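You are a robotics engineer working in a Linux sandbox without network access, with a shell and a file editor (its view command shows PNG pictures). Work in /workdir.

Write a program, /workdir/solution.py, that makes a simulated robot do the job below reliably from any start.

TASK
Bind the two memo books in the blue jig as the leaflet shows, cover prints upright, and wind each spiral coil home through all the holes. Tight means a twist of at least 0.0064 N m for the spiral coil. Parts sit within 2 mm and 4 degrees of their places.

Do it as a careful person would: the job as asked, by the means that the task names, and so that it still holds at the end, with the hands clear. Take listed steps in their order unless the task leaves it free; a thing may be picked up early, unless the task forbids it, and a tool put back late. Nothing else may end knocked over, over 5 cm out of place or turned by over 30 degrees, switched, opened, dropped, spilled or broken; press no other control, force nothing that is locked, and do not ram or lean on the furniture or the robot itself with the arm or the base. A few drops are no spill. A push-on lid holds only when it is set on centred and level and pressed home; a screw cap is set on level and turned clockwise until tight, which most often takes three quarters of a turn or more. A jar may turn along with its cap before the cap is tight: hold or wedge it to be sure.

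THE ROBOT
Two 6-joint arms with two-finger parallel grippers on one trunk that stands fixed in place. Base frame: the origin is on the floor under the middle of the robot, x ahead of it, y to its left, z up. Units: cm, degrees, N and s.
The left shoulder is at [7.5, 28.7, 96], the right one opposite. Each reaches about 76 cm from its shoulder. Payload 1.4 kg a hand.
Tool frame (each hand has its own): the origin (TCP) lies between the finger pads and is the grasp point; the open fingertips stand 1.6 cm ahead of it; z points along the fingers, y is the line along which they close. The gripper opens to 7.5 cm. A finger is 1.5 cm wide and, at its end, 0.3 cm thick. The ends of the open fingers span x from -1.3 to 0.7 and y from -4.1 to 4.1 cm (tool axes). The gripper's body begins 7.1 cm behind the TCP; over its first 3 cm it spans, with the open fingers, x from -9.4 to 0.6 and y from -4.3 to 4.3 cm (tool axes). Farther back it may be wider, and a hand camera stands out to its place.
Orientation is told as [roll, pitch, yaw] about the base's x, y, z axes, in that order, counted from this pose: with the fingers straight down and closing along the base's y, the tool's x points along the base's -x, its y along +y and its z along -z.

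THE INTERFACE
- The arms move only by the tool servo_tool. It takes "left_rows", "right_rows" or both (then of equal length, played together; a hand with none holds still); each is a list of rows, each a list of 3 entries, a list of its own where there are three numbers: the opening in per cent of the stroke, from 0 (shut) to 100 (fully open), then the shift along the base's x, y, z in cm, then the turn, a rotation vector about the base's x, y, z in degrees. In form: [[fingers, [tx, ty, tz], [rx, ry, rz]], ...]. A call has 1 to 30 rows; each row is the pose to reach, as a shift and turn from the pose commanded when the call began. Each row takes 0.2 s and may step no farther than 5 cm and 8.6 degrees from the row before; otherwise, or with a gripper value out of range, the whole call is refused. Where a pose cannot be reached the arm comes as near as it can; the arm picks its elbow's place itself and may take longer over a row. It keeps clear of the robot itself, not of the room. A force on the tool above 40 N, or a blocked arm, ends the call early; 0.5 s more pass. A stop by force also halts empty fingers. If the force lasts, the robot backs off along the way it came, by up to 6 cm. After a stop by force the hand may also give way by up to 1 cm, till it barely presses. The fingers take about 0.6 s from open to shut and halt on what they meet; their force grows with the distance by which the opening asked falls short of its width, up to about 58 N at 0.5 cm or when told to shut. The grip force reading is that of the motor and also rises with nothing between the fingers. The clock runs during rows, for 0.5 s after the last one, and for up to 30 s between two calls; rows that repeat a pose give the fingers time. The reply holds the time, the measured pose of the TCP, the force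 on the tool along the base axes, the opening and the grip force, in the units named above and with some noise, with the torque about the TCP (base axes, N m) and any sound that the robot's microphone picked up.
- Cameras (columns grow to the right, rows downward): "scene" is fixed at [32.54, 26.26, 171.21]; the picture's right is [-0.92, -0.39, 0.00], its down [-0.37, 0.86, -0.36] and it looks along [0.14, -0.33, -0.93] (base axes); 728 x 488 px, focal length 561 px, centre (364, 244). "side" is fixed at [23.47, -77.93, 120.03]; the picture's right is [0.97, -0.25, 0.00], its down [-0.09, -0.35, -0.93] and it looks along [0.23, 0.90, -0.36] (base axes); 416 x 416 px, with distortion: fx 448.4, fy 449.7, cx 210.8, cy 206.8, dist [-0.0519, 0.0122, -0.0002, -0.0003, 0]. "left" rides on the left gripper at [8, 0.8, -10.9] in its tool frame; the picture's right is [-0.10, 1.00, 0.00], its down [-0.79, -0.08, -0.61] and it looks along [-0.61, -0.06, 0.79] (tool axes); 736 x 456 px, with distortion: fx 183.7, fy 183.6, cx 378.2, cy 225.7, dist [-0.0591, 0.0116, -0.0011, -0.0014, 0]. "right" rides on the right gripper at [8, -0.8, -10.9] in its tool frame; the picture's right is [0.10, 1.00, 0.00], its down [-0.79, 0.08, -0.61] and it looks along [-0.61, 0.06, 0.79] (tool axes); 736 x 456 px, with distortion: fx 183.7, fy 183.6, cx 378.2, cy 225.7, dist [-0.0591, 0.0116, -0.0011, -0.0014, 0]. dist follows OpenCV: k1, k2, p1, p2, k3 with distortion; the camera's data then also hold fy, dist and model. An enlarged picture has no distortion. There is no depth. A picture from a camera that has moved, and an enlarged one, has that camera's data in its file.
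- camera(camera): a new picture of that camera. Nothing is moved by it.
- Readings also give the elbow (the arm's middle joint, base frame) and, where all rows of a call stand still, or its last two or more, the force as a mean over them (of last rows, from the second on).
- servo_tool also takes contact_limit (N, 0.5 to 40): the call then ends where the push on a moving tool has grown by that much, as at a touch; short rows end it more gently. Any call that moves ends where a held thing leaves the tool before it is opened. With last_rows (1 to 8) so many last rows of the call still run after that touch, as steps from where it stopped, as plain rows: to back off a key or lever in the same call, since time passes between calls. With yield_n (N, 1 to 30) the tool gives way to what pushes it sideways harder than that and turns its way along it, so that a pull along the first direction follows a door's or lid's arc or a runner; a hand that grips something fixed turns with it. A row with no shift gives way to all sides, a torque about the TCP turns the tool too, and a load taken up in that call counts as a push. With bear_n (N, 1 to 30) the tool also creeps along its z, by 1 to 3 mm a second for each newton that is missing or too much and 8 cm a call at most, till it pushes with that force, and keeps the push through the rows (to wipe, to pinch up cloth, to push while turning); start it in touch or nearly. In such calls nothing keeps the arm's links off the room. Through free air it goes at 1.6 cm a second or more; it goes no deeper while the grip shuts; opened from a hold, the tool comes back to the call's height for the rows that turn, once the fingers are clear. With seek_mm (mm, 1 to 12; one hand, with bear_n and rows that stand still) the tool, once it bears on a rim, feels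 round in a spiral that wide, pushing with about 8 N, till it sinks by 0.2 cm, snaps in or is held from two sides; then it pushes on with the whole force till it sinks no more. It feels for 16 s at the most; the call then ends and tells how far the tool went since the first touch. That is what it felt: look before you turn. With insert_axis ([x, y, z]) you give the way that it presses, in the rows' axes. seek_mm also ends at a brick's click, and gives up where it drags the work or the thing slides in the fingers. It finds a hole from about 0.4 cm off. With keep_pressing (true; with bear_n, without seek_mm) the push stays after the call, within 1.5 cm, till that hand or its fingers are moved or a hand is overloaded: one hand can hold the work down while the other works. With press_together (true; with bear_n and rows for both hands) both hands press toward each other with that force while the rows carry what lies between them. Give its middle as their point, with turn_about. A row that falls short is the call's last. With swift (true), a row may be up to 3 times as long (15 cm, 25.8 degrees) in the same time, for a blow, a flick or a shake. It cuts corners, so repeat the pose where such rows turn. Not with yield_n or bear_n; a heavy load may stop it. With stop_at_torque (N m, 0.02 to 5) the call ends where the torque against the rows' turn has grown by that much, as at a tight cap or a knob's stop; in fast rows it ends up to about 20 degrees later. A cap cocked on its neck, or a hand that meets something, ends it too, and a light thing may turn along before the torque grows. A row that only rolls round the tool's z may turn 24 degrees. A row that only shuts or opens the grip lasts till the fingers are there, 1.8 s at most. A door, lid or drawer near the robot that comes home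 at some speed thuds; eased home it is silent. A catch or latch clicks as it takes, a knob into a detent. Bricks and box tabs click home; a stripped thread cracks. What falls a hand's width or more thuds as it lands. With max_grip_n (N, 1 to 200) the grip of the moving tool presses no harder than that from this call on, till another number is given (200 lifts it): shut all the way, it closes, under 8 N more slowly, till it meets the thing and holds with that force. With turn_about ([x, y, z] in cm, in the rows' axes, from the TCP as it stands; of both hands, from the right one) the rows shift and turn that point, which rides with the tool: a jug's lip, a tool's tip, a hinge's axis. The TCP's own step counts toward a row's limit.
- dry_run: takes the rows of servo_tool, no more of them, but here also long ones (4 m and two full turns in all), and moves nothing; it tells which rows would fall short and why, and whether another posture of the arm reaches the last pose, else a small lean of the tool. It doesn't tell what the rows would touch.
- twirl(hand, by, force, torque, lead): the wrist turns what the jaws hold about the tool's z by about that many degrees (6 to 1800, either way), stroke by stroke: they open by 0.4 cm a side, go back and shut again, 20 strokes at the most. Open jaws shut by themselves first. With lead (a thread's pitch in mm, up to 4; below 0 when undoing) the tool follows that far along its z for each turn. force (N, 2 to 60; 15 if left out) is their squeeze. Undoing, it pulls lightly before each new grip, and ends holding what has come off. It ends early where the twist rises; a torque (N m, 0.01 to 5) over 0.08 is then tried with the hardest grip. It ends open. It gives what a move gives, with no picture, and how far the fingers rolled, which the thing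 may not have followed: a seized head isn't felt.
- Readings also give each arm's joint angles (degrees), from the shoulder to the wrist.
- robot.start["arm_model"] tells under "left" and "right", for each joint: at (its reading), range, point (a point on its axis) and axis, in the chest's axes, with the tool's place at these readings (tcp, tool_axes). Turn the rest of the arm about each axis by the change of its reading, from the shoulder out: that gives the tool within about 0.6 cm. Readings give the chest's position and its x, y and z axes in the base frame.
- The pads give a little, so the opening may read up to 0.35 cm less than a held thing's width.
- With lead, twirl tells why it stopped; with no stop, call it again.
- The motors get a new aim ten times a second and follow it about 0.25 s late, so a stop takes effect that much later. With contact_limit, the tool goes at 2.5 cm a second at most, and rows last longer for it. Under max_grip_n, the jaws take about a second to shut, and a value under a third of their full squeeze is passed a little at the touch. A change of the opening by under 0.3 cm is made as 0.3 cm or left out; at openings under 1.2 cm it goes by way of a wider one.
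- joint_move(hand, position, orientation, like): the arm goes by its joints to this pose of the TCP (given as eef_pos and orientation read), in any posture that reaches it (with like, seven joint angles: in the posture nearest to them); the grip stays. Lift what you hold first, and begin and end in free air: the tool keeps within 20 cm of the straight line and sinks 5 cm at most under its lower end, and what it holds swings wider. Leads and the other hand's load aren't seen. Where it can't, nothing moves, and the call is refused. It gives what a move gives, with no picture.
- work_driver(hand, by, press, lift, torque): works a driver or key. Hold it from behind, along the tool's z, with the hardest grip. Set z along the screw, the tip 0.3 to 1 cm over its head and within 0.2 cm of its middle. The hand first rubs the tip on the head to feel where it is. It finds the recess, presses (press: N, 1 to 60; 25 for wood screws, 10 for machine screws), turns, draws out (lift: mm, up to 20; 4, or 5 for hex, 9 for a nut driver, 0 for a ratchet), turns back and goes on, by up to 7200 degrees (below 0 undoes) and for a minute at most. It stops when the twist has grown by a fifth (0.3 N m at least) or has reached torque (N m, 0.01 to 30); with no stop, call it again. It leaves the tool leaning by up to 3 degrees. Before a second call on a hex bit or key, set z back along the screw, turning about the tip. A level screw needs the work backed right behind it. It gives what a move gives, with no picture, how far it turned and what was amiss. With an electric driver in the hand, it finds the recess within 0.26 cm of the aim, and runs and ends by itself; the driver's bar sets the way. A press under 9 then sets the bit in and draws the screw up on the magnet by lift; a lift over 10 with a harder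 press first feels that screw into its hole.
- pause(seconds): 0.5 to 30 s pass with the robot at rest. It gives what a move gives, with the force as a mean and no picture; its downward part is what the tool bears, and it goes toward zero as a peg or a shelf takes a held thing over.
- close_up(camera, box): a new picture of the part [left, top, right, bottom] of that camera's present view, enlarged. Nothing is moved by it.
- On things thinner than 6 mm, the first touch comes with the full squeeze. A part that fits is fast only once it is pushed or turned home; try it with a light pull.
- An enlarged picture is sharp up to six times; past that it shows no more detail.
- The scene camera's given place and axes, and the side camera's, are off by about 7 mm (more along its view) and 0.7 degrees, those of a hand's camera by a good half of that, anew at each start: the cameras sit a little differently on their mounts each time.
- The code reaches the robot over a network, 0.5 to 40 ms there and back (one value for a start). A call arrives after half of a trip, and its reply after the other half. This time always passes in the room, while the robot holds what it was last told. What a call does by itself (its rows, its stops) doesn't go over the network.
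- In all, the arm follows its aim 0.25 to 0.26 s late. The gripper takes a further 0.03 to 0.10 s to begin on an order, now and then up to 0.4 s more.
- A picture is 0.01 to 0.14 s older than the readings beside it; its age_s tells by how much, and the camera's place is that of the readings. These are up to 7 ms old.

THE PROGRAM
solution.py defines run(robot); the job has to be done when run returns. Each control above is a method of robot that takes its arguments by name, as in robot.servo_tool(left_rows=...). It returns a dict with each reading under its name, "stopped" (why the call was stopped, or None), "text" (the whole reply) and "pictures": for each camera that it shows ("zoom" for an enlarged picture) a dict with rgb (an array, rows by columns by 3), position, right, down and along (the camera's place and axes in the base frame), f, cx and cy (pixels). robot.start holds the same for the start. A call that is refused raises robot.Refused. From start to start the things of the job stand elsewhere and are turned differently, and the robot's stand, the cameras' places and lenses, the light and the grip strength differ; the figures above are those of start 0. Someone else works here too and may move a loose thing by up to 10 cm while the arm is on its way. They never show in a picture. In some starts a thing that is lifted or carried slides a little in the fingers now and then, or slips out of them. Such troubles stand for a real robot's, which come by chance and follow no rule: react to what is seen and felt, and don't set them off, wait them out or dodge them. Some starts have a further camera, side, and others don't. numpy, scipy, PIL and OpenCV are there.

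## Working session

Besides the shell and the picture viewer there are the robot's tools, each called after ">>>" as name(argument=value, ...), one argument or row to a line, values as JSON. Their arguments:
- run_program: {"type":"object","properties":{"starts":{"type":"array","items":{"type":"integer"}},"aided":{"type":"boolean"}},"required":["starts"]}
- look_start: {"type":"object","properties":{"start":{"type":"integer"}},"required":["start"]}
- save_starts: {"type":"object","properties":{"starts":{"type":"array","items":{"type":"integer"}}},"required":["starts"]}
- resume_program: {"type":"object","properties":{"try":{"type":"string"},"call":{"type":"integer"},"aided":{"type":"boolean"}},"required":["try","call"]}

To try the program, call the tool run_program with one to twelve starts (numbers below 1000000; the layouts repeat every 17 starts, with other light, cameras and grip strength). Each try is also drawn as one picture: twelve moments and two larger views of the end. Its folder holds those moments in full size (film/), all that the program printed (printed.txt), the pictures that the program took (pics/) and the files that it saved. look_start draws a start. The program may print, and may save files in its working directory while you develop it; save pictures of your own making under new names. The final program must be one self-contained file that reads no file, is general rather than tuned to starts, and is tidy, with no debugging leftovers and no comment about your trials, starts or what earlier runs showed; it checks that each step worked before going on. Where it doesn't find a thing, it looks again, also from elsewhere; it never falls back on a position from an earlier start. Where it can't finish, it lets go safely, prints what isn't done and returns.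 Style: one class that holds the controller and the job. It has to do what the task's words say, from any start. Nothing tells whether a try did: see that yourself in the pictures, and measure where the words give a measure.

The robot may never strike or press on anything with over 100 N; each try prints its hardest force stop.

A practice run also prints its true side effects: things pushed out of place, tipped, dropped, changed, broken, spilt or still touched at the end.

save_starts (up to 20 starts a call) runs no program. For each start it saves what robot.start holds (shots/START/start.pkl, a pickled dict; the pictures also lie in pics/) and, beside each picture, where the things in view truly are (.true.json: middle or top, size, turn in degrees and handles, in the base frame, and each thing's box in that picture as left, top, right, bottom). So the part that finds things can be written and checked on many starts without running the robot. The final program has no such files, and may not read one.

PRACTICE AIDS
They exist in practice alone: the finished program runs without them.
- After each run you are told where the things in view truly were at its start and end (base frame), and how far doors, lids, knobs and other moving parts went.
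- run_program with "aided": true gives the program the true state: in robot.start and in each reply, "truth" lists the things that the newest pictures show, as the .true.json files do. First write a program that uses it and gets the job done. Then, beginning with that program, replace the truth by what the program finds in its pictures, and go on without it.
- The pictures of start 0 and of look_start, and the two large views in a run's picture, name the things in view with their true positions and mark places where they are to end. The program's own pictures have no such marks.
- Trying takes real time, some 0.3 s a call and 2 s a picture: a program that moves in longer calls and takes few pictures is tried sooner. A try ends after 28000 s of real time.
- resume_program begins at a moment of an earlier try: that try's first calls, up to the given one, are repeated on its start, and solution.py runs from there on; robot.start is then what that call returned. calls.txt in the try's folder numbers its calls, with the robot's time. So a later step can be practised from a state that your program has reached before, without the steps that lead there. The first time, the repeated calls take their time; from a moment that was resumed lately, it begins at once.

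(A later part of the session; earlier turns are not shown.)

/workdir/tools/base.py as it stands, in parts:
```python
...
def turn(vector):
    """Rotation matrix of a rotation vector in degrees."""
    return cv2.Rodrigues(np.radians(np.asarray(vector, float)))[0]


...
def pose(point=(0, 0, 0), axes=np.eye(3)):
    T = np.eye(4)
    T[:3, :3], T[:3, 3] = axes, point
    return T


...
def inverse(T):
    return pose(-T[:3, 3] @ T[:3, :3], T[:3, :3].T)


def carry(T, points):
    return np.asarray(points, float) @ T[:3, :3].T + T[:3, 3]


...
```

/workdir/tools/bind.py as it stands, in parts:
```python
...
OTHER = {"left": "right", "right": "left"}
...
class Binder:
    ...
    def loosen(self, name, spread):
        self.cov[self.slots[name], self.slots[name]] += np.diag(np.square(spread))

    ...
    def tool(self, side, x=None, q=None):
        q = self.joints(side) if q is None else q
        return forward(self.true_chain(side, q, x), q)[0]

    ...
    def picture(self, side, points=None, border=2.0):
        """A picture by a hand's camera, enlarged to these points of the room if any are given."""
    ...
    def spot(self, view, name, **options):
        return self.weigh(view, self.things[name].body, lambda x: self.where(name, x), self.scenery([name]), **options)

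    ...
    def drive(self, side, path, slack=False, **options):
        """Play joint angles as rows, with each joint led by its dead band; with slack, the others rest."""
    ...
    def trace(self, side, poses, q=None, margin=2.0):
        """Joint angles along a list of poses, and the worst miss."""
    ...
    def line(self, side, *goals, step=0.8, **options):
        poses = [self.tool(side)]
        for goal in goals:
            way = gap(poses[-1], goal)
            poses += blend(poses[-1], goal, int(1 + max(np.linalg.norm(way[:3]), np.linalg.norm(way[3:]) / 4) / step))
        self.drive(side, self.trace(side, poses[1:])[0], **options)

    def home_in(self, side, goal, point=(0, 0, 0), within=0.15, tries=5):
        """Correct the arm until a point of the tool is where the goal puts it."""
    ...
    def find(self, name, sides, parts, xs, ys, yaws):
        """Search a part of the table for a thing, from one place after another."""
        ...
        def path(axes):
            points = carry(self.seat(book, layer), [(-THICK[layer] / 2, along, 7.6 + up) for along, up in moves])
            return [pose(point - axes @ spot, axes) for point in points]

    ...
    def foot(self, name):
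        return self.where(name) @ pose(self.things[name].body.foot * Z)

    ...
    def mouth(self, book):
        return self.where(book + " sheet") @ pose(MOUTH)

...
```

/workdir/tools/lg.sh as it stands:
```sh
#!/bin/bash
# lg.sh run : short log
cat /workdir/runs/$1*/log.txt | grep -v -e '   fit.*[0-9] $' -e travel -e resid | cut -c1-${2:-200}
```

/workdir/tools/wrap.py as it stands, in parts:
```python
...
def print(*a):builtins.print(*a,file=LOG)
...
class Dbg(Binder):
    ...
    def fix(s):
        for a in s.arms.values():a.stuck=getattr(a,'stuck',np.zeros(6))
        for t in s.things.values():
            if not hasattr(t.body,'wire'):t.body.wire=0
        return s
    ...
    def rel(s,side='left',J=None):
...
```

```bash
cd /workdir; tools/lg.sh 050_start5 150 | grep -v -e seek -e '== [dlopc][aoivrl]' | head -150
```

```text
== step finding the jig and the parts call 0 t=0.0
== step laying the back board of the left book call 32 t=53.5
   plan left 0 0.02 (-14, (28, 1, np.float64(3.537742123925878)))
   width 0.07 held [-0.12 -0.02 -0.1  -0.11 -0.02  0.17]
   down [  0.16   0.02   2.32  -0.67 -29.84   0.75] floor 0.1
   down [  0.12   0.16   0.06   0.15 -28.47   0.41] floor 0.1
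   error left 0 [-0.03 -0.04 -0.05]
== step laying the back board of the right book call 69 t=109.9
   plan right 0 0.01 (-14, (28, 1, np.float64(3.513913949844162)))
   width 0.07 held [-0.1   0.11  0.09  0.3  -0.04  0.15]
   down [  0.14  -0.14   0.34   0.24 -29.25   0.26] floor 0.1
   error right 0 [ 0.03 -0.07 -0.04]
== step laying the squared block of the left book call 100 t=158.8
   plan left 1 0.01 (-14, (28, 1, np.float64(3.279101078781581)))
   width 0.34 held [-0.19 -0.12 -0.08 -0.14  0.25 -0.21]
   down [ -0.07  -0.06   0.33  -0.13 -28.8    0.17] floor 0.19
   error left 1 [-0.01 -0.11 -0.04]
== step laying the squared block of the right book call 131 t=208.5
   plan right 1 0.02 (-14, (28, 1, np.float64(3.3741782894425683)))
   width 0.34 held [ 0.08  0.16  0.05  0.18 -0.1   0.03]
   down [  0.16  -0.16   0.23   0.42 -28.83   0.4 ] floor 0.19
   error right 1 [-0.01  0.01  0.09]
== step laying the ruled block of the left book call 162 t=259.1
   plan left 2 0.0 (-14, (28, 1, np.float64(3.294978274209356)))
   width 0.34 held [-0.13  0.02 -0.09 -0.04  0.27 -0.06]
   fit81 r jig [ 0.   -0.02 -0.03 -0.12  0.05  0.03] sd [0.18 0.16 0.16 0.25 0.62 0.35] share 0.21 surprise 0 BAD
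   fit83 r jig [ 0.03 -0.03  0.   -0.07 -0.04 -0.02] sd [0.14 0.13 0.14 0.22 0.55 0.28] share 0.23 surprise 0 BAD
   down [ -0.12  -0.12   0.29  -0.33 -28.52   0.06] floor 0.31
   error left 2 [ 0.   -0.19 -0.2 ]
== step laying the ruled block of the right book call 193 t=309.3
   plan right 2 0.01 (-14, (28, 1, np.float64(3.303268075410685)))
   width 0.34 held [-0.15 -0.   -0.18 -0.04  0.48  0.14]
   down [  0.22  -0.21   0.33   0.81 -28.91  -0.41] floor 0.31
   error right 2 [-0.1  -0.19 -0.09]
== step laying the cover of the left book call 221 t=358.0
   plan left 3 0.0 (-14, (28, 1, np.float64(3.28919381240902)))
   width 0.09 held [-0.01 -0.03 -0.05 -0.    0.14 -0.02]
   down [ -0.03  -0.13   0.77   0.11 -28.55  -0.1 ] floor 0.62
   error left 3 [ 0.03 -0.03 -0.04]
== step laying the cover of the right book call 251 t=407.6
   plan right 3 0.01 (-14, (28, 1, np.float64(3.3967878344643907)))
   width 0.07 held [-0.15  0.09 -0.11  0.13  0.25  0.23]
   down [  0.11  -0.14   0.9    0.54 -29.23   0.08] floor 0.62
   error right 3 [-0.01 -0.11 -0.09]
== step binding the left book call 285 t=462.3
   plan coil 0.01 ['left', 40, 3.2] 0 0
   width 1.72 foot -0.2
   watch 0.0 [72, 12, 8]
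   fit141 r jig [0. 0. 0. 0. 0. 0.] sd [4.47 4.47 4.47 4.47 4.47 4.47] share 0.00 surprise 0 BAD
   edge 7.88 [ 0.1  -0.13  1.65]
   ends149 [-0.59 -0.45] score 111
   edge 7.62 [-0.05 -0.2   0.64]
   ends154 [-0.28 -0.19] score 98
== hover left call 309 t=495.7
   rake 313 -0.3 [-0.17 -0.19 -0.13] 
   rake 314 0 [-0.1   0.03 -0.12] 
   rake 315 1 [-0.28 -0.13 -0.23] 
   edge 7.46 [-0.38 -0.2   0.7 ]
   ends159 [-0.24 -0.18] score 96
   rake 322 -0.55 [ 0.   -0.26 -0.04] 
   rake 323 0 [-0.02  0.13  0.06] 
   rake 324 1 [-0.03 -0.25 -0.1 ] 
   rake 325 2 [0.11 0.09 0.05] 
   rake 326 3 [ 0.03 -0.26 -0.11] 
   rake 327 4 [0.3  0.14 0.07] 
   rake 328 5 [ 0.2  -0.22 -0.1 ] 
   rake 329 6 [0.31 0.09 0.05] 
   rake 330 7 [ 0.23 -0.21 -0.1 ] 
   edge 7.76 [ 0.22 -0.19  0.77]
   ends164 [-0.26 -0.18] score 99
   rake 337 -0.63 [-0.02 -0.39 -0.04] 
   rake 338 0 [ 0.02 -0.1   0.04] 
   rake 339 1 [-0.07 -0.37 -0.12] 
   rake 340 2 [0.07 0.06 0.06] 
   rake 341 3 [-0.04 -0.17 -0.12] 
   rake 342 4 [0.2  0.18 0.05] 
   rake 343 5 [ 0.11 -0.16 -0.12] 
   rake 344 6 [0.24 0.11 0.05] 
   rake 345 7 [ 0.19 -0.15 -0.13] 
   rake 346 8 [0.33 0.12 0.07] 
   edge 7.78 [ 0.23 -0.01  0.95]
   ends169 [-0.35 -0.18] score 103
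   rake 351 -0.71 [-0.25 -0.34  0.  ] 
   rake 352 0 [-0.17 -0.02  0.02] 
   rake 353 1 [-0.19 -0.3  -0.15] 
   rake 354 2 [0.   0.3  0.06] 
   rake 355 3 [ 0.02 -0.14 -0.44] 
   edge 8.4 [-0.02 -0.12  0.45]
   plan wind 0.0 left [60, 34]
   fit174 l jig [ 0.09  0.2   0.01  0.06 -0.07  0.16] sd [0.45 0.26 0.62 1.19 2.07 1.04] share 0.23 surprise 3 BAD
   ends177 [-0.24 -0.24] score 335
   wind 366 down 0.35 
   fit178 l jig [ 0.06 -0.11  0.06 -0.15 -0.13 -0.14] sd [0.44 0.23 0.58 1.11 2.07 1.03] share 0.29 surprise 3 BAD
   ends181 [-1.57 -1.54] score 326
   wind 371 down 1.66 
   fit182 l jig [-0.1  -0.09  0.02 -0.04 -0.04 -0.1 ] sd [0.13 0.03 0.13 0.63 1.11 0.63] share 0.24 surprise 2 BAD
   ends185 [-2.6  -2.56] score 297
   wind 376 down 2.68 
   fit186 l jig [ 0.01  0.01 -0.01 -0.06 -0.03 -0.  ] sd [0.47 0.26 0.62 1.19 2.09 1.06] share 0.24 surprise 0 BAD
   ends189 [-3.57 -3.57] score 281
   wind 381 down 3.70 
   fit190 l jig [-0.03  0.05 -0.05  0.    0.03  0.02] sd [0.47 0.26 0.63 1.19 2.1  1.07] share 0.23 surprise 0 BAD
   ends193 [-5.1  -5.08] score 230
   wind 386 down 5.20 
   fit194 l jig [ 0.04  0.    0.01 -0.12 -0.08  0.02] sd [0.45 0.25 0.61 1.16 2.05 1.04] share 0.24 surprise 0 BAD
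   ends197 [-6.35 -6.22] score 196
   wind 391 down 6.34 
   fit198 l jig [ 0.04  0.03  0.   -0.07 -0.06  0.02] sd [0.46 0.25 0.61 1.17 2.07 1.05] share 0.24 surprise 0 BAD
   ends201 [-7.01 -6.98] score 185
   ends205 [-7.01 -7.01] score 185
   wind 398 down 7.13 
== wound left call 398 t=735.1
   twist width 1.73
   wind 405 down 0.00 
   twist width 1.68
   wind 411 down 0.00 
   ends213 [-7.03 -7.01] score 190
   wind 414 down 7.13 
== tight left call 415 t=766.7
== step binding the right book call 417 t=774.1
   plan coil 0.35 ['right', 40, 3.2] 0 15
   width 1.72 foot -0.23
   watch 0.01 [72, 12, 8]
   fit221 l jig [0. 0. 0. 0. 0. 0.] sd [4.47 4.47 4.47 4.47 4.47 4.47] share 0.00 surprise 0 BAD
   edge 8.38 [-0.46 -0.04  1.27]
   ends229 [-0.31 -0.2 ] score 103
   fit231 l right load [-0.01 -0.    0.02  0.05  0.04  0.01] sd [0.25 0.53 0.02 2.66 2.08 4.47] share 0.17 surprise 0 BAD
   edge 8.2 [-0.14 -0.21  0.57]
   ends234 [-0.46 -0.2 ] score 101
== hover right call 443 t=810.9
   rake 445 -0.3 [-0.09 -0.32 -0.  ] 
   rake 446 0 [-0.07  0.09 -0.11] 
   rake 447 1 [ 0.12 -0.2   0.01] 
   rake 448 2 [-0.06  0.2  -0.12] 
   rake 449 3 [ 0.12 -0.08  0.  ] 
   rake 450 4 [ 0.01  0.14 -0.11] 
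   rake 451 5 [ 0.17 -0.16  0.02] 
   rake 452 6 [ 0.2   0.3  -0.12] 
   rake 453 7 [0.42 0.04 0.01] 
   edge 7.78 [0.38 0.01 0.92]
   ends239 [-0.2 -0.2] score 89
   fit241 l right load [-0.02  0.01  0.01 -0.01  0.02  0.  ] sd [0.14 0.59 0.03 1.88 3.03 4.47] share 0.09 surprise 0 BAD
   rake 460 -0.38 [-0.29 -0.14 -0.02] 
   rake 461 0 [-0.27 -0.13 -0.11] 
   rake 462 1 [-0.04 -0.29  0.01] 
   rake 463 2 [-0.06  0.03 -0.1 ] 
   rake 464 3 [ 0.06 -0.21  0.05] 
   rake 465 4 [ 0.13  0.15 -0.12] 
   rake 466 5 [ 0.28 -0.11  0.02] 
   rake 467 6 [ 0.16  0.28 -0.14] 
```

```bash
cd /workdir; tools/lg.sh 050_start5 150 | grep -v -e seek -e '== [dlopc][aoivrl]' -e BAD | sed -n '138,260p' | awk '/rake/{printf "%s ",$0; next}{print}' | sed 's/   rake//g; s/  */ /g' | cut -c1-420; echo; tools/lg.sh 050_start1 150 | grep -v -e seek -e '== [dlopc][aoivrl]' | head -90
```

```text
 468 7 [ 0.35 -0.01 0.02] edge 7.7 [ 0.32 -0.06 0.97]
 ends244 [-0.23 -0.21] score 95
 473 -0.46 [-0.31 -0.3 0.03] 474 0 [-0.26 -0.1 -0.09] 475 1 [ 0.02 -0.17 0.07] 476 2 [-0.06 0.07 -0.09] 477 3 [ 0.06 -0.16 0.04] 478 4 [ 0.02 0.19 -0.06] 479 5 [ 0.21 -0.05 0.05] 480 6 [ 0.22 0.3 -0.17] edge 7.62 [0.15 0.29 0.72]
 ends249 [-0.23 -0.21] score 90
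 487 -0.54 [-0.21 -0.25 0.15] 488 0 [-0.23 -0.02 -0.01] 489 1 [-0.11 -0.28 0.16] 490 2 [-0.19 0.04 0.02] 491 3 [-0.04 -0.18 0.16] 492 4 [-0.13 0.09 0.02] 493 5 [ 0.08 -0.07 0.15] 494 6 [0.01 0.19 0.03] 495 7 [ 0.32 -0.13 0.17] 496 8 [0.25 0.27 0.04] 497 9 [ 0.39 -0.02 0.17] edge 7.88 [ 0.29 -0.01 1.13]
 ends254 [-0.21 -0.21] score 93
 504 -0.62 [-0.41 -0.27 0. ] 505 0 [-0.18 -0.05 -0.13] 506 1 [-0. -0.17 0.05] 507 2 [-0.14 0.13 -0.09] 508 3 [ 0.01 -0.15 0.06] 509 4 [ 0.07 0.16 -0.11] 510 5 [ 0.24 -0.04 0.05] 511 6 [ 0.11 0.19 -0.1 ] 512 7 [ 0.3 -0.05 0.03] 513 8 [ 0.24 0.23 -0.1 ] 514 9 [ 0.39 -0.06 0.05] 515 10 [ 0.26 0.2 -0.11] 516 11 [ 0.55 -0.02 0.04] edge 7.74 [ 0.51 -0.14 0.84]
 ends259 [-0.28 -0.21] score 93
 TROUBLE the coil doesn't catch in the right book
 watch 0.0 [72, 12, 8]
 edge 7.92 [-0.18 -0.67 0.75]
 ends270 [-0.2 -0.2] score 105
 edge 7.68 [ 0.01 -0.46 0.71]
 ends275 [-0.2 -0.2] score 95
== hover right call 538 t=981.4
 542 -0.3 [-0.14 -0.3 0. ] 543 0 [-0.17 0.14 -0.12] 544 1 [ 0.08 -0.23 0.01] 545 2 [-0.1 0.06 -0.13] 546 3 [ 0.1 -0.26 -0.22] edge 8.62 [-0.06 -0.22 0.65]
 plan wind 1.04 right [60, 34]
 ends283 [-0.25 -0.25] score 353
 wind 557 down 0.35 
 ends287 [-1.88 -1.86] score 304
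 wind 562 down 1.96 
 ends291 [-3.58 -3.56] score 245
 wind 567 down 3.65 
 ends295 [-5.32 -5.28] score 179
 wind 572 down 5.37 
 ends299 [-7. -6.97] score 103
 ends303 [-7.02 -7. ] score 105
 wind 580 down 7.08 
== wound right call 580 t=1118.3
 twist width 1.72
 wind 586 down 0.00 
 twist width 1.68
 wind 592 down 0.00 
 ends311 [-7.04 -7.02] score 104
 wind 595 down 7.11 
== tight right call 596 t=1148.1

== step finding the jig and the parts call 0 t=0.0
== step laying the back board of the left book call 32 t=53.6
   plan left 0 0.02 (-14, (28, 1, np.float64(3.64966155671285)))
   width 0.06 held [ 0.09 -0.05  0.13 -0.2  -0.08  0.33]
   down [ -0.51  -0.38   0.41   0.64 -27.86   0.8 ] floor 0.1
   error left 0 [-0.07 -0.05 -0.08]
== step laying the back board of the right book call 62 t=102.8
   plan right 0 0.02 (-14, (28, 1, np.float64(4.149499454888996)))
   width 0.06 held [-0.06  0.08 -0.05  0.2   0.03 -0.02]
   down [  0.09  -0.11   0.28  -0.25 -29.01  -0.2 ] floor 0.1
   fit41 r jig [ 0.07  0.06  0.33  0.47 -0.15 -0.13] sd [0.02 0.02 0.08 0.27 0.25 0.09] share 0.30 surprise 4 BAD
   error right 0 [-0.01 -0.03 -0.04]
== step laying the squared block of the left book call 95 t=154.4
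   plan left 1 0.01 (-14, (28, 1, np.float64(5.2272008800590655)))
   width 0.34 held [-0.26 -0.05  0.01 -0.27  0.7   0.27]
   fit52 l left load [ 0.01  0.16 -0.16 -0.1  -0.09  0.23] sd [0.13 0.55 0.85 4.15 0.93 0.58] share 0.18 surprise 3 BAD
   down [ -0.16   0.12   1.48   5.79 -28.96  -0.38] floor 0.19
   fit58 l left load [-0.    0.24 -0.25 -0.09 -0.22  0.44] sd [0.08 0.44 0.54 3.4  0.68 0.45] share 0.28 surprise 8 BAD
   down [ -0.34  -0.07   1.8    3.9  -28.84  -0.39] floor 0.19
   fit64 l left load [-0.    0.25 -0.27 -0.11 -0.39  0.53] sd [0.07 0.36 0.39 2.97 0.6  0.43] share 0.28 surprise 11 BAD
   down [ -0.35  -0.01   1.77   4.17 -29.06  -0.43] floor 0.19
   TROUBLE a sheet doesn't go down into the left trough
   fit73 l left load [ 0.    0.21 -0.19 -0.06 -0.43  0.54] sd [0.19 1.43 2.09 4.29 0.79 0.64] share 0.18 surprise 9 BAD
   fit74 r jig [-0.   -0.02 -0.02 -0.   -0.05  0.05] sd [0.1  0.1  0.11 0.19 0.37 0.21] share 0.27 surprise 1 BAD
   down [ -0.28  -0.29   0.3    0.39 -28.01   0.23] floor 0.19
   error left 1 [-0.06 -0.08 -0.02]
== step laying the squared block of the right book call 161 t=255.8
   plan right 1 0.0 (-14, (28, 1, np.float64(5.461672530711866)))
   width 0.34 held [-0.05 -0.1  -0.13 -0.02  0.38 -0.67]
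   down [ -0.05   0.03   0.65   0.79 -29.02   0.42] floor 0.19
   fit90 r jig [ 0.13 -0.05  0.13  0.3  -0.2  -0.23] sd [0.02 0.02 0.08 0.26 0.26 0.11] share 0.27 surprise 2 BAD
   error right 1 [0.04 0.02 0.02]
== step laying the ruled block of the left book call 195 t=309.9
   plan left 2 0.01 (-14, (28, 1, np.float64(4.606753107344474)))
   width 0.34 held [ 0.18 -0.09 -0.01 -0.05 -0.19 -0.02]
   fit96 r jig [ 0.04  0.01  0.01 -0.19 -0.02  0.05] sd [0.18 0.17 0.17 0.26 0.49 0.35] share 0.26 surprise 1 BAD
   fit98 r jig [ 0.1  -0.01  0.05 -0.14 -0.16  0.03] sd [0.14 0.13 0.14 0.23 0.46 0.27] share 0.24 surprise 2 BAD
   fit101 l left load [-0.01  0.21 -0.27 -0.13  0.2   0.22] sd [0.14 0.69 0.91 4.18 0.97 0.69] share 0.25 surprise 3 BAD
   fit102 r jig [ 0.1  -0.03  0.04 -0.18 -0.16  0.02] sd [0.11 0.11 0.12 0.21 0.42 0.23] share 0.27 surprise 2 BAD
   down [ -0.26   0.02   1.78   4.12 -28.65  -0.3 ] floor 0.31
   fit104 r jig [ 0.09 -0.01  0.03 -0.18 -0.1  -0.05] sd [0.14 0.13 0.14 0.23 0.47 0.29] share 0.26 surprise 2 BAD
   fit107 l left load [-0.03  0.23 -0.22 -0.07 -0.01  0.33] sd [0.1  0.54 0.6  3.31 0.79 0.45] share 0.21 surprise 4 BAD
   down [ -0.43  -0.41   0.49  -0.11 -27.77  -0.05] floor 0.31
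   fit110 r jig [ 0.02  0.01 -0.02 -0.07 -0.03 -0.06] sd [0.14 0.13 0.14 0.23 0.47 0.28] share 0.25 surprise 0 BAD
   fit113 l left load [-0.02  0.2  -0.2  -0.04 -0.13  0.22] sd [0.09 0.44 0.53 2.89 0.71 0.4 ] share 0.29 surprise 3 BAD
   down [ -0.45  -0.42   0.55  -0.48 -27.7    0.11] floor 0.31
   TROUBLE a sheet doesn't go down into the left trough
   fit117 r jig [ 0.01  0.01 -0.02 -0.11  0.04  0.01] sd [0.19 0.17 0.18 0.26 0.5  0.37] share 0.27 surprise 0 BAD
   fit119 r jig [ 0.08 -0.01  0.03 -0.05 -0.09 -0.04] sd [0.13 0.12 0.13 0.22 0.46 0.26] share 0.24 surprise 1 BAD
   fit122 l left load [-0.01  0.26 -0.33 -0.21  0.07  0.34] sd [0.09 0.55 0.53 2.87 0.69 0.5 ] share 0.25 surprise 5 BAD
   down [ -0.29  -0.26   0.44  -0.05 -27.58   0.23] floor 0.31
   error left 2 [-0.02 -0.07 -0.16]
== step laying the ruled block of the right book call 257 t=404.4
   plan right 2 0.0 (-14, (28, 1, np.float64(5.418760146914508)))
   width 0.34 held [-0.09 -0.15 -0.08 -0.43  0.44 -0.2 ]
   down [  0.05  -0.08   0.4    0.43 -28.99   0.18] floor 0.31
   fit140 r jig [ 0.03 -0.21 -0.5  -0.55  0.32 -0.09] sd [0.07 0.05 0.08 0.24 0.53 0.22] share 0.23 surprise 2 BAD
   fit141 r right sheet [-0.21 -0.36 -0.09 -0.53 -0.25  0.21] sd [0.86 0.4  0.3  1.09 1.81 2.84] share 0.41 surprise 1 BAD
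   fit143 l right sheet [ 0.08 -0.21 -0.17  1.1   0.57  0.63] sd [1.71 1.53 0.6  1.06 1.33 3.06] share 0.44 surprise 4 BAD
   error right 2 9.0
   TROUBLE a sheet of the right book isn't in its seat
   fit145 r jig [ 0.03 -0.28 -0.59 -0.66  0.33 -0.1 ] sd [0.07 0.05 0.08 0.24 0.55 0.22] share 0.25 surprise 2 BAD
   fit146 r right sheet [-0.22 -0.42 -0.15 -0.59 -0.22  0.18] sd [0.86 0.39 0.3  1.09 1.84 2.83] share 0.39 surprise 1 BAD
   fit148 l right sheet [ 0.09 -0.2  -0.19  1.22  0.64  0.66] sd [1.7  1.52 0.61 1.08 1.34 3.06] share 0.44 surprise 5 BAD
   error right 2 9.0
   TROUBLE a sheet of the right book isn't in its seat
   fit150 r jig [ 0.01 -0.35 -0.67 -0.75  0.37 -0.09] sd [0.07 0.05 0.08 0.24 0.54 0.22] share 0.25 surprise 3 BAD
   fit151 r right sheet [-0.22 -0.49 -0.22 -0.68 -0.19  0.15] sd [0.89 0.41 0.32 1.13 1.85 2.9 ] share 0.38 surprise 2 BAD
   fit153 l right sheet [ 0.08 -0.19 -0.14  0.9   0.47  0.65] sd [1.67 1.49 0.58 1.1  1.41 3.01] share 0.49 surprise 4 BAD
   error right 2 9.0
   TROUBLE a sheet of the right book isn't in its seat
   fit155 r jig [-0.01 -0.42 -0.7  -0.8   0.38 -0.09] sd [0.07 0.05 0.08 0.24 0.57 0.22] share 0.24 surprise 3 BAD
   fit156 r right sheet [-0.24 -0.55 -0.24 -0.72 -0.18  0.14] sd [0.87 0.4  0.31 1.12 1.89 2.87] share 0.37 surprise 2 BAD
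   fit158 l right sheet [ 0.09 -0.18 -0.16  1.1   0.59  0.64] sd [1.7  1.52 0.6  1.07 1.34 3.07] share 0.46 surprise 4 BAD
   error right 2 9.0
   TROUBLE a sheet of the right book isn't in its seat
```

```bash
cd /workdir; for r in runs/02[0-9]* runs/03[0-9]* runs/04[0-7]*; do n=$(cat $r/log.txt $r/printed.txt 2>/dev/null| grep -c 'coil \['); echo -n "$(basename $r):$n "; done; echo; for r in 035 036 037 039 040; do echo "## $r"; cat runs/$r*/log.txt 2>/dev/null | grep -e peck -e edge -e caught| cut -c1-150 | head -14; done
```

```text
020_start10:21 021_start10:0 022_start10:0 023_start10:1 024_start10:14 025_start10:11 026_start10:0 027_start10:15 028_start10:2 029_start10:0 030_start10:0 031_start10:0 032_start10:0 032_start4:0 033_start10:0 034_start10:11 035_start10:22 036_start10:7 037_start10:14 038_start0:0 038_start15:0 039_start10:40 040_start10:49 041_start1:0 042_start1:0 042_start3:0 043_start3:0 044_start3:0 045_start3:0 046_start3:38 047_start3:5 
## 035
## 036
## 037
## 039
## 040
```

```bash
cd /workdir; for r in 020 024 025 027 034 035 039 040; do echo "## $r"; cat runs/$r*/log.txt runs/$r*/printed.txt 2>/dev/null | grep 'coil \[' | sed 's/  */ /g; s/| b \[[^|]*//' | cut -c1-130 | head -16; done
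```

```text
## 020
-0.6 12.4 308 coil [-0.66 12.35 8.12] yaw -36.0 tilt 15 | f [-1.17 -0.1 0.7 ] 15 
down 310 coil [-0.53 12.35 7.64] yaw -37.0 tilt 16 | f [-1.17 -0.1 0.29] 16 
up 312 coil [-0.7 12.25 8.63] yaw -36.0 tilt 15 | f [-1.21 -0.1 1.21] 15 
-0.6 13.2 323 coil [-0.57 12.85 8.15] yaw -36.0 tilt 16 | f [-1.16 0.1 1.01] 16 
down 325 coil [-0.55 12.85 7.32] yaw -36.0 tilt 16 | f [-1.14 0.1 0.19] 16 
up 327 coil [-0.52 12.85 8.37] yaw -37.0 tilt 16 | f [-1.21 0.1 1.21] 16 
-0.25 12.8 338 coil [-0.3 12.75 7.91] yaw -36.0 tilt 18 | f [-1.2 0. 0.8] 18 
down 340 coil [-0.27 12.75 7.81] yaw -36.0 tilt 18 | f [-1.17 0. 0.7 ] 17 
up 342 coil [-0.42 12.75 7.98] yaw -36.0 tilt 17 | f [-1.2 0. 0.8] 17 
-0.95 12.8 349 coil [-0.95 12.55 8.04] yaw -34.0 tilt 14 | f [-1.3 -0.1 0.77] 14 
down 351 coil [-0.85 12.55 7.66] yaw -34.0 tilt 14 | f [-1.29 -0.1 0.36] 14 
up 353 coil [-1.1 12.45 8.21] yaw -33.0 tilt 14 | f [-1.32 -0.1 0.87] 14 
-0.6 12.55 359 coil [-0.71 12.45 7.9 ] yaw -33.0 tilt 15 | f [-1.22 -0.1 0.48] 15 
down 361 coil [-0.53 12.45 7.64] yaw -34.0 tilt 15 | f [-1.17 -0.1 0.29] 15 
up 363 coil [-0.78 12.35 7.78] yaw -32.0 tilt 15 | f [-1.19 -0.1 0.38] 15 
-0.6 13.05 372 coil [-0.61 12.65 7.93] yaw -33.0 tilt 16 | f [-1.17 0. 0.7 ] 15 
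## 024
hover 276 coil [ -0.52 12.75 8.37 -15. 16. ] belief [-0.6 12.95 8.39 -0.18 0.46] cover [-1.21 0. 0.07 15. ]
up 0.6 279 coil [ -0.56 12.75 7.74 -15. 16. ] belief [-0.63 13. 7.89 -0.24 0.49] cover [-1.21 0. 0.07 15. ]
dwell 281 coil [ -0.59 12.75 7.83 -15. 16. ] belief [-0.65 12.99 7.94 -0.2 0.45] cover [-1.21 0. 0.07 15. ]
turn 32 283 coil [ -0.47 12.65 8.17 -24. 15. ] belief [-0.41 13.09 8.28 0.46 0.14] cover [-1.21 0. 0.07 15. ]
turn 24 285 coil [ -0.54 12.55 8.05 -32. 15. ] belief [-0.44 12.97 8.25 -0.05 0.08] cover [-1.21 0. 0.07 15. ]
up 0.3 288 coil [ -0.39 12.55 7.88 -32. 15. ] belief [-0.25 12.92 8. 0.42 -0.35] cover [-1.21 0. 0.07 15. ]
dwell 290 coil [ -0.39 12.55 7.88 -32. 15. ] belief [-0.24 12.93 8. 0.43 -0.37] cover [-1.21 0. 0.07 15. ]
turn 16 292 coil [ -0.68 12.45 7.81 -40. 15. ] belief [-0.51 12.76 7.98 0.11 -0.29] cover [-1.21 0. 0.07 15. ]
turn 8 294 coil [ -0.85 12.65 7.66 -48. 15. ] belief [-0.59 12.95 7.86 0.02 -0.22] cover [-1.21 0. 0.07 15. ]
up 0.05 297 coil [ -0.66 12.65 7.71 -48. 15. ] belief [-0.48 12.96 7.78 0.18 -0.21] cover [-1.21 0. 0.07 15. ]
dwell 299 coil [ -0.66 12.65 7.71 -48. 15. ] belief [-0.47 12.97 7.78 0.19 -0.21] cover [-1.21 0. 0.07 15. ]
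turn 0 301 coil [ -0.63 12.65 7.61 -56. 15. ] belief [-0.34 12.92 7.79 0.19 -0.6 ] cover [-1.21 0. 0.07 15. ]
turn -8 303 coil [ -0.53 12.65 7.64 -64. 15. ] belief [-0.22 12.89 7.79 1. -0.63] cover [-1.21 0. 0.07 15. ]
lift 305 coil [ -1.08 12.65 8.12 -64. 16. ] belief [-0.86 13.05 8.22 -0.75 0.54] cover [-1.21 0. 0.07 15. ]
## 025
up -0.2 299 coil [ -0.53 12.65 7.64 -48. 17. ] belief [-0.33 12.96 7.66 0.63 -0.38] cover [-1.12 0. 0.09 15. ] [1.8, 0.0, 3.8]
dwell 301 coil [ -0.44 12.65 7.67 -48. 17. ] belief [-0.21 12.96 7.66 0.84 -0.51] cover [-1.21 0. 0.07 16. ] [2.2, -1.6, 4.6]
turn 6 303 coil [ -0.44 12.65 7.67 -50. 17. ] belief [-0.23 12.92 7.75 0.94 -0.44] cover [-1.21 0. 0.07 16. ] [6.9, -1.4, 0.5]
turn 2 305 coil [ -0.44 12.65 7.67 -54. 17. ] belief [-0.16 12.9 7.75 1.26 -0.85] cover [-1.21 0. 0.07 16. ] [6.9, -2.2, 0.9]
turn -6 307 coil [ -0.44 12.55 7.67 -62. 17. ] belief [-0.09 12.84 7.77 1.51 -0.61] cover [-1.21 0. 0.07 15. ] [5.4, -1.3, 1.3]
up -0.5 309 coil [ -0.22 12.65 7.62 -62. 18. ] belief [ 0.09 12.85 7.6 1.47 -1.67] cover [-1.21 0. 0.07 16. ] [4.2, -1.3, 4.7]
dwell 311 coil [ -0.22 12.65 7.62 -62. 18. ] belief [ 0.08 12.86 7.6 1.44 -1.76] cover [-1.21 0. 0.07 15. ] [2.5, -0.4, 3.5]
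turn -8 313 coil [ -0.22 12.65 7.62 -63. 18. ] belief [ 0.06 12.83 7.61 1.63 -1.26] cover [-1.21 0. 0.07 15. ] [3.7, -1.4, 4.4]
turn -12 315 coil [ -0.44 12.55 7.67 -67. 19. ] belief [-0.21 12.81 7.58 1.15 -0.59] cover [-1.31 0. 0.04 13. ] [-2.2, -0.4, 3.2]
turn -20 317 coil [ -0.73 12.45 7.59 -76. 19. ] belief [-0.57 12.79 7.54 1.03 -0.31] cover [-1.62 0. 0.06 9. ] [-3.5, -0.6, 4.1]
lift 319 coil [ -1.6 12.75 7.35 -76. 23. ] belief [-1.74 13.12 7.27 -4.39 1.29] cover [-1.94 0. 0.08 3. ] [-5.5, -0.7, 2.2]
## 027
start 296 coil [ -0.63 12.45 8.75 -16. 15. ] belief [-0.62 12.94 8.66 -0.13 0.29] cover [-1.21 0. 0.07 15. ] [-8.8, 2.2, -1.3]
turn 37 298 coil [ -0.42 12.35 7.98 -18. 16. ] belief [-0.5 12.62 8.01 -0.32 0.71] cover [-1.21 0. 0.07 15. ] [5.6, -2.3, -1.5]
turn 34 300 coil [ -0.53 12.25 8.78 -21. 15. ] belief [-0.39 12.7 8.8 0.25 -0.2 ] cover [-1.21 0. 0.07 15. ] [7.5, -3.8, 0.2]
turn 31 302 coil [ -0.63 12.25 8.75 -24. 15. ] belief [-0.52 12.65 8.8 0.07 -0.24] cover [-1.21 0. 0.07 15. ] [6.8, -2.0, 0.1]
turn 28 304 coil [ -0.55 12.25 8.88 -27. 15. ] belief [-0.42 12.65 8.89 0.21 -0.39] cover [-1.21 0. 0.07 15. ] [6.9, -2.6, -0.5]
turn 25 306 coil [ -0.65 12.15 8.85 -31. 15. ] belief [-0.47 12.56 8.83 0.14 -0.49] cover [-1.21 0. 0.07 15. ] [7.2, -2.8, 0.3]
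turn 22 308 coil [ -0.65 12.25 8.85 -34. 15. ] belief [-0.45 12.66 8.86 0.13 -0.66] cover [-1.21 0. 0.07 15. ] [6.9, -2.1, 1.0]
turn 19 310 coil [ -0.72 12.25 8.73 -37. 15. ] belief [-0.47 12.62 8.74 0.12 -0.18] cover [-1.21 0. 0.07 15. ] [6.7, -2.7, 1.2]
turn 16 312 coil [ -0.77 12.15 8.92 -40. 15. ] belief [-0.54 12.52 8.97 0.11 -0.41] cover [-1.21 0. 0.07 15. ] [6.9, -2.3, 0.6]
up 1.1 314 coil [ -0.84 12.35 8.39 -40. 15. ] belief [-0.62 12.78 8.35 -0.18 0.27] cover [-1.21 0. 0.07 15. ] [3.2, -1.3, 0.6]
up 0.9 316 coil [ -0.94 12.35 8.77 -40. 15. ] belief [-0.63 12.52 8.83 0.37 -0.39] cover [-1.21 0. 0.07 15. ] [2.0, 0.3, -2.6]
up 0.7 318 coil [ -1. 12.45 8.24 -40. 15. ] belief [-0.81 12.63 8.15 -0.01 0.25] cover [-1.21 0. 0.07 15. ] [1.7, 0.2, 0.7]
up 0.5 320 coil [ -0.81 12.35 8.29 -39. 14. ] belief [-0.5 12.58 8.27 0.4 -0.58] cover [-1.21 0. 0.07 15. ] [-1.6, 0.4, 0.0]
up 0.3 322 coil [ -1.02 12.45 7.92 -40. 15. ] belief [-0.8 12.58 7.82 -0.16 0.15] cover [-1.21 0. 0.07 15. ] [1.7, -1.3, 1.4]
up 0.1 324 coil [ -0.93 12.35 7.95 -40. 15. ] belief [-0.61 12.74 7.87 0.17 -0.14] cover [-1.21 0. 0.07 15. ] [-2.6, 0.7, 0.7]
## 034
start 337 coil [-0.6 12.75 7.1 ] yaw -93.0 tilt 16 | f [-1.21 0. 0.07] 16 
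ready 345 coil [-0.6 12.75 7.1 ] yaw -93.0 tilt 16 | f [-1.21 0. 0.07] 16 
in 347 coil [-0.6 12.65 7.1 ] yaw -94.0 tilt 16 | f [-1.21 0. 0.07] 16 
rubbed 349 coil [-0.52 12.65 6.81] yaw 146.0 tilt 16 | f [-1.21 0. 0.07] 16 
back 351 coil [-0.52 12.65 6.81] yaw 146.0 tilt 16 | f [-1.21 0. 0.07] 16 
in 353 coil [-0.64 12.65 6.89] yaw 146.0 tilt 16 | f [-1.21 0. 0.07] 16 
rubbed 355 coil [-0.54 12.65 6.5 ] yaw -2.0 tilt 16 | f [-1.21 0. 0.07] 16 
back 357 coil [-0.54 12.65 6.5 ] yaw -2.0 tilt 16 | f [-1.21 0. 0.07] 16 
in 359 coil [-0.54 12.65 6.5 ] yaw -2.0 tilt 16 | f [-1.21 0. 0.07] 16 
rubbed 361 coil [-0.56 12.65 6.18] yaw -139.0 tilt 16 | f [-1.21 0. 0.07] 16 
back 363 coil [-0.56 12.65 6.18] yaw -139.0 tilt 16 | f [-1.21 0. 0.07] 16 
## 035
0 366 coil [-0.55 12.65 5.77] yaw 72.0 tilt 16 | f [-1.21 0. 0.07] 16 [-6.1, 1.5, 0.8]
1 369 coil [-0.57 12.65 5.46] yaw -70.0 tilt 16 | f [-1.21 0. 0.07] 16 [-5.4, 0.4, 1.1]
2 372 coil [-0.59 12.65 5.14] yaw 127.0 tilt 16 | f [-1.21 0. 0.07] 16 [-5.6, 0.3, 1.6]
3 375 coil [-0.61 12.75 4.82] yaw 27.0 tilt 16 | f [-1.21 0. 0.07] 16 [-5.3, 1.9, 1.1]
4 378 coil [-0.63 12.65 4.51] yaw -127.0 tilt 16 | f [-1.21 0. 0.07] 16 [-6.0, 0.5, 0.9]
5 381 coil [-0.65 12.75 4.19] yaw 87.0 tilt 16 | f [-1.21 0. 0.07] 16 [-6.4, 1.0, 0.7]
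6 384 coil [-0.64 12.65 3.78] yaw -73.0 tilt 16 | f [-1.21 0. 0.07] 16 [-5.6, 0.4, 0.8]
7 387 coil [-0.66 12.65 3.46] yaw 147.0 tilt 16 | f [-1.21 0. 0.07] 16 [-5.6, 0.7, 0.4]
8 390 coil [-0.65 12.65 3.05] yaw -12.0 tilt 16 | f [-1.21 0. 0.07] 16 [-4.8, 1.0, 0.9]
9 393 coil [-0.67 12.75 2.74] yaw -161.0 tilt 16 | f [-1.21 0. 0.07] 16 [-5.9, 1.2, 1.6]
10 396 coil [-0.66 12.75 2.32] yaw 40.0 tilt 16 | f [-1.21 0. 0.07] 16 [-5.4, 0.4, 1.0]
11 399 coil [-0.68 12.65 2.01] yaw -100.0 tilt 16 | f [-1.21 0. 0.07] 16 [-6.6, 0.6, 0.7]
12 402 coil [-0.7 12.65 1.69] yaw 109.0 tilt 16 | f [-1.21 0. 0.07] 16 [-6.0, 1.0, 0.9]
13 405 coil [-0.69 12.65 1.28] yaw -50.0 tilt 16 | f [-1.21 0. 0.07] 16 [-5.0, 0.2, 1.5]
14 408 coil [-0.69 12.65 0.87] yaw 141.0 tilt 16 | f [-1.21 0. 0.07] 16 [-4.4, 0.2, 0.8]
15 411 coil [-0.71 12.65 0.55] yaw 11.0 tilt 16 | f [-1.21 0. 0.07] 16 [-5.8, 1.1, 1.5]
## 039
 fit72 l coil [-0.16 0.04 0.52 0.67 0.31 0.14] sd [0.04 0.03 0.02 0.25 0.3 4.46] share 0.74 surprise 5 
 fit74 l coil [-0.07 0.04 -0. -0.12 -0.24 0.02] sd [0.03 0.02 0.01 0.32 0.32 4.46] share 0.69 surprise 2 
 fit75 l coil [-0.01 -0.03 -0.04 0.1 -0.05 -0.05] sd [0.02 0.01 0.01 0.21 0.23 4.45] share 0.71 surprise 1 
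 peck 257 tries 5 landing [0.11 0.03] bottom [-0.22 0.07 -0.07] coil [-0.63 12.95 7.61] yaw -60.0 tilt 17 | f [-1.21 0. 0.07] 15
 peck 265 tries 3 landing [-0.08 -0. ] bottom [-0.09 0.02 -0.36] coil [-0.55 12.75 7.32] yaw -61.0 tilt 16 | f [-1.21 0. 0.07] 16
 fit98 l left coil [-0.17 0.11 0.04 -0.96 -1.8 0.03] sd [0.05 0.02 0.02 0.29 0.53 4.47] share 0.68 surprise 4 
 wind 282 down 0.15 coil [-0.55 12.75 7.32] yaw -61.0 tilt 16 | f [-1.21 0. 0.07] 16
 fit102 l left coil [-0.01 -0.02 0.02 0.08 -0.23 -0.01] sd [0.04 0.02 0.02 0.31 0.56 4.47] share 0.66 surprise 1 
 wind 287 down 1.51 coil [-0.53 12.65 6.09] yaw 123.0 tilt 16 | f [-1.21 0. 0.07] 16
 fit106 l left coil [-0.03 0.01 0. -0.09 -0.06 0.03] sd [0.04 0.02 0.01 0.37 0.6 4.47] share 0.65 surprise 0 
 wind 292 down 3.04 coil [-0.6 12.65 4.41] yaw 157.0 tilt 16 | f [-1.21 0. 0.07] 16
 fit110 l left coil [-0.02 -0.01 0.02 -0.03 0.24 0.02] sd [0.04 0.02 0.01 0.48 0.59 4.47] share 0.65 surprise 1 
 wind 297 down 4.47 coil [-0.62 12.65 2.96] yaw -128.0 tilt 16 | f [-1.21 0. 0.07] 16
 fit114 l left coil [-0. -0.01 0. -0.07 0.17 -0. ] sd [0.05 0.03 0.01 0.57 0.67 4.47] share 0.58 surprise 0 
 wind 302 down 6.07 coil [-0.62 12.65 1.4 ] yaw -55.0 tilt 16 | f [-1.21 0. 0.07] 16
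 fit118 l left coil [ 0. -0.02 -0. -0.02 0.16 -0.02] sd [0.05 0.03 0.01 0.52 0.61 4.47] share 0.61 surprise 0 
## 040
 fit72 l coil [-0.2 0.04 0.54 0.65 0.24 0.15] sd [0.04 0.02 0.02 0.25 0.29 4.46] share 0.73 surprise 6 
 fit74 l coil [-0.05 0.03 -0.01 -0.01 -0.16 0.02] sd [0.03 0.02 0.01 0.31 0.33 4.46] share 0.70 surprise 1 
 fit75 l coil [-0.03 -0.04 -0.03 0.05 -0.1 -0.08] sd [0.02 0.01 0.01 0.23 0.25 4.45] share 0.71 surprise 1 
 peck 250 tries 2 landing [-0.05 0.06] bottom [-0.05 0.16 -0.12] coil [-0.63 12.75 7.61] yaw -61.0 tilt 16 | f [-1.21 0. 0.07] 15
 peck 258 tries 3 landing [-0.19 -0.03] bottom [-0.22 -0.04 -0.01] coil [-0.75 12.75 7.68] yaw -61.0 tilt 16 | f [-1.21 0. 0.07] 1
 peck 265 tries 2 landing [-0.06 0.11] bottom [-0.09 0.09 -0. ] coil [-0.66 12.95 7.71] yaw -61.0 tilt 16 | f [-1.21 0. 0.07] 15
 peck 272 tries 2 landing [ 0.08 -0. ] bottom [ 0.02 -0.02 -0.43] coil [-0.46 12.75 7.35] yaw -62.0 tilt 16 | f [-1.21 0. 0.07] 16
 fit112 l left coil [-0.06 0.03 0.04 -0.21 -1.26 -0.02] sd [0.05 0.02 0.02 0.29 0.52 4.47] share 0.68 surprise 2 
 wind 286 down 0.31 coil [-0.65 12.75 7.3 ] yaw -62.0 tilt 16 | f [-1.21 0. 0.07] 16
 fit116 l left coil [ 0.02 -0.04 0.02 0.11 -0.03 -0.03] sd [0.04 0.02 0.01 0.3 0.56 4.47] share 0.66 surprise 1 
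 wind 291 down 1.39 coil [-0.56 12.65 6.18] yaw -167.0 tilt 16 | f [-1.21 0. 0.07] 16
 fit120 l left coil [-0.02 -0. 0. -0.02 -0.03 0.01] sd [0.04 0.02 0.01 0.39 0.6 4.47] share 0.61 surprise 0 
 wind 296 down 3.34 coil [-0.56 12.65 4.63] yaw -115.0 tilt 16 | f [-1.21 0. 0.07] 16
 fit124 l left coil [-0.03 -0. 0. -0.02 0.23 0.03] sd [0.04 0.02 0.01 0.48 0.59 4.47] share 0.65 surprise 0 
 wind 301 down 4.54 coil [-0.65 12.65 3.05] yaw -52.0 tilt 16 | f [-1.21 0. 0.07] 16
 fit128 l left coil [-0.01 -0.01 0.01 -0.05 0.17 0. ] sd [0.04 0.03 0.01 0.5 0.62 4.47] share 0.60 surprise 0 
```

```bash
cd /workdir; cat > tools/t_peck.py <<'E'
from wrap import *
def setup(robot,state,s,book,J):
    d=Dbg(robot,state).fix();d.truthful=True;d.J=np.array(J)
    L=s+' load';cover=book+' sheet';o=Record(d=d)
    held=lambda:inverse(d.tool(s))@d.foot(L)
    def over(x,y,up,az=0):
        spin=d.things[L].heading+az-np.degrees(np.arctan2(held()[2,1],held()[2,0]))
        return d.mouth(book)@pose((x,y,up),turn(Z*spin))@inverse(held())
    def tip():return gap(d.mouth(book),d.foot(L)@pose(axes=turn(-Z*np.degrees(np.arctan2(*(inverse(d.mouth(book))@d.foot(L))[[1,0],0])))))[:5]
    def truth():
        d.picture(OTHER[s],carry(d.mouth(book),box((-1,1),(-5,1),(-3,3))),.5);r=d.rel(book);return r[:r.find('|')]+r[r.rfind('|'):]
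    def look():
        near=d.picture(s,carry(d.mouth(book),box((-1,1),(-4,1),(-3,3.5))),.3)
        d.loosen(L,[.05,.05,.05,.5,.5,0]);d.spot(near,cover);d.spot(near,L)
        far=d.picture(OTHER[s],carry(d.mouth(book),box((-1,1),(-5,1),(-3,3))),.5);d.spot(far,cover);d.spot(far,L)
    o.held,o.over,o.tip,o.truth,o.look=held,over,tip,truth,look
    o.go=lambda *p:d.drive(s,d.trace(s,p)[0])
    return o
E
cat > solution.py <<'E'
import sys; sys.path.insert(0,'/workdir/tools')
from t_peck import *
def run(robot):
    s='left';o=setup(robot,'/workdir/runs/046_start3/state375.pkl',s,'left',(52,9.5,74));d=o.d
    for x,y in((0,.4),(0,.3),(0,.2),(0,.1),(0,0),(0,-.1),(0,-.2)):
        d.line(s,o.over(x,y,.5),step=.3);o.look();d.home_in(s,o.over(x,y,.3),point=o.held()[:3,3],tries=4,within=.1)
        print('SPOT',x,y,o.tip(),o.truth())
        for depth in(-.3,-.7,-1.2,-1.8):
            d.line(s,o.over(x,y,depth),step=.15)
            print('  ',depth,o.tip(),d.now['left_ft_force'],o.truth())
            if o.tip()[2]<-.3:
                d.line(s,o.over(*o.tip()[:2],.5),step=.2);print('  lifted',o.truth());return
E
```

```text
(no output)
```

>>> resume_program(
  try="046_start3",
  call=375,
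  aided=true,
)

```text
start 3: the program ran to its end; ended at 719 s after 34 calls; force stops 0; side effects: w coil is still touched; picture: runs/051_start3/film.png
truly, at the start (base frame, cm): back board middle [43.8, 23.6, 78.4], turned -103.0 degrees; squared block middle [40.3, 24.5, 78.4], turned -103.0 degrees; ruled block middle [36.8, 25.3, 78.4], turned -103.0 degrees; front cover middle [33.3, 26.1, 78.4], turned -103.0 degrees; back board middle [45.8, -8.8, 78.4], turned -63.0 degrees; squared block middle [42.6, -10.5, 78.4], turned -63.0 degrees; ruled block middle [39.4, -12.1, 78.4], turned -63.0 degrees; front cover middle [36.2, -13.8, 78.4], turned -63.0 degrees; spiral coil middle [36.0, 10.2, 80.1], turned -119.0 degrees; spiral coil middle [32.2, 3.2, 80.1], turned -119.0 degrees; sheet rack middle [38.5, 24.8, 75.3], turned -103.0 degrees; peg board middle [34.1, 6.7, 76.1], turned -119.0 degrees; type galley middle [41.5, -65.5, 74.4], turned -90.0 degrees; sheet rack middle [41.0, -11.3, 75.3], turned -63.0 degrees; leaflet middle [70.2, 13.4, 87.3], turned -89.0 degrees
truly, at the end (base frame, cm): back board middle [52.4, 17.0, 79.3], turned -90.0 degrees; squared block middle [52.1, 17.0, 79.4], turned -90.0 degrees; ruled block middle [51.7, 17.0, 79.5], turned -90.0 degrees; front cover middle [51.4, 17.0, 79.6], turned -90.0 degrees; back board middle [52.4, 1.6, 79.4], turned -90.0 degrees; squared block middle [52.1, 1.7, 79.4], turned -90.0 degrees; ruled block middle [51.7, 1.7, 79.5], turned -90.0 degrees; front cover middle [51.4, 1.6, 79.6], turned -90.0 degrees; spiral coil middle [55.0, 23.5, 87.9], turned -90.0 degrees; spiral coil middle [32.2, 3.1, 80.1], turned -120.0 degrees; leaflet middle [70.2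, 13.4, 87.3], turned -89.0 degrees; sheet rack middle [38.6, 24.8, 75.3], turned -103.0 degrees; peg board middle [34.2, 6.6, 76.1], turned -120.0 degrees; sheet rack middle [41.1, -11.3, 75.3], turned -63.0 degrees
```

```bash
cd /workdir; tools/lg.sh 051 | sed 's/  */ /g'
```

```text
SPOT 0 0.4 [ 0.14 0.4 0.39 -0.04 -0.25] coil [-0.54 13.15 8.05] yaw -88.0 tilt 15 | f [-1.21 0. 0.07] 15
 -0.3 [ 0.12 0.41 -0.01 -0.04 -0.25] [5.1, -1.3, 3.4] coil [-0.53 13.15 7.64] yaw -88.0 tilt 15 | f [-1.12 0. 0.09] 15
 -0.7 [ 0.41 0.39 -0.03 -0.04 -1.05] [4.9, -1.2, 3.6] coil [-0.22 13.15 7.62] yaw -88.0 tilt 18 | f [-1.21 0. 0.07] 16
 -1.2 [ 1.05 0.37 -0.08 -0.16 -2.95] [5.6, -0.7, 4.4] coil [ 0.51 13.25 7.61] yaw -88.0 tilt 26 | f [-1.21 0. 0.07] 16
 -1.8 [ 1.27 0.32 -0.22 -0.32 -3.45] [2.1, 0.2, 6.2] coil [ 0.83 13.25 7.59] yaw -88.0 tilt 29 | f [-1.21 0. 0.07] 16
 fit156 l left load [ 0.08 0.05 -0.16 -0.21 0.82 -0. ] sd [0.08 0.07 0.03 1.06 0.61 4.47] share 0.24 surprise 9 BAD
 fit158 r left load [ 0.11 -0.06 -0.11 0.04 -0.16 -0.03] sd [0.16 0.4 0.03 1.75 1.58 4.47] share 0.18 surprise 3 BAD
SPOT 0 0.3 [ 0.03 0.48 0.37 0.03 -0.13] coil [-0.2 12.95 7.94] yaw -89.0 tilt 33 | f [-1.21 0. 0.07] 16
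 -0.3 [ 0.01 0.47 0.05 0.03 -0.03] [4.0, -0.6, 2.8] coil [-0.22 13.05 7.62] yaw -89.0 tilt 33 | f [-1.21 0. 0.07] 16
 -0.7 [ 0.34 0.48 -0.01 -0.05 -0.83] [4.1, -0.9, 3.3] coil [ 0.22 13.05 7.53] yaw -89.0 tilt 38 | f [-1.21 0. 0.07] 16
 -1.2 [ 1.14 0.22 -0.28 -0.13 -2.83] [6.8, -0.3, 3.5] coil [ 1.15 13.05 7.16] yaw -89.0 tilt 51 | f [-1.21 0. 0.07] 16
 -1.8 [ 0. 0.18 -1.53 -0.21 -0.53] [3.1, -1.1, -0.5] coil [ 0.25 12.95 5.88] yaw -90.0 tilt 55 | f [-1.91 0. -0.02] 3
 lifted coil [ 0.12 12.85 7.92] yaw -90.0 tilt 55 | f [-1.21 0. 0.07] 15
```

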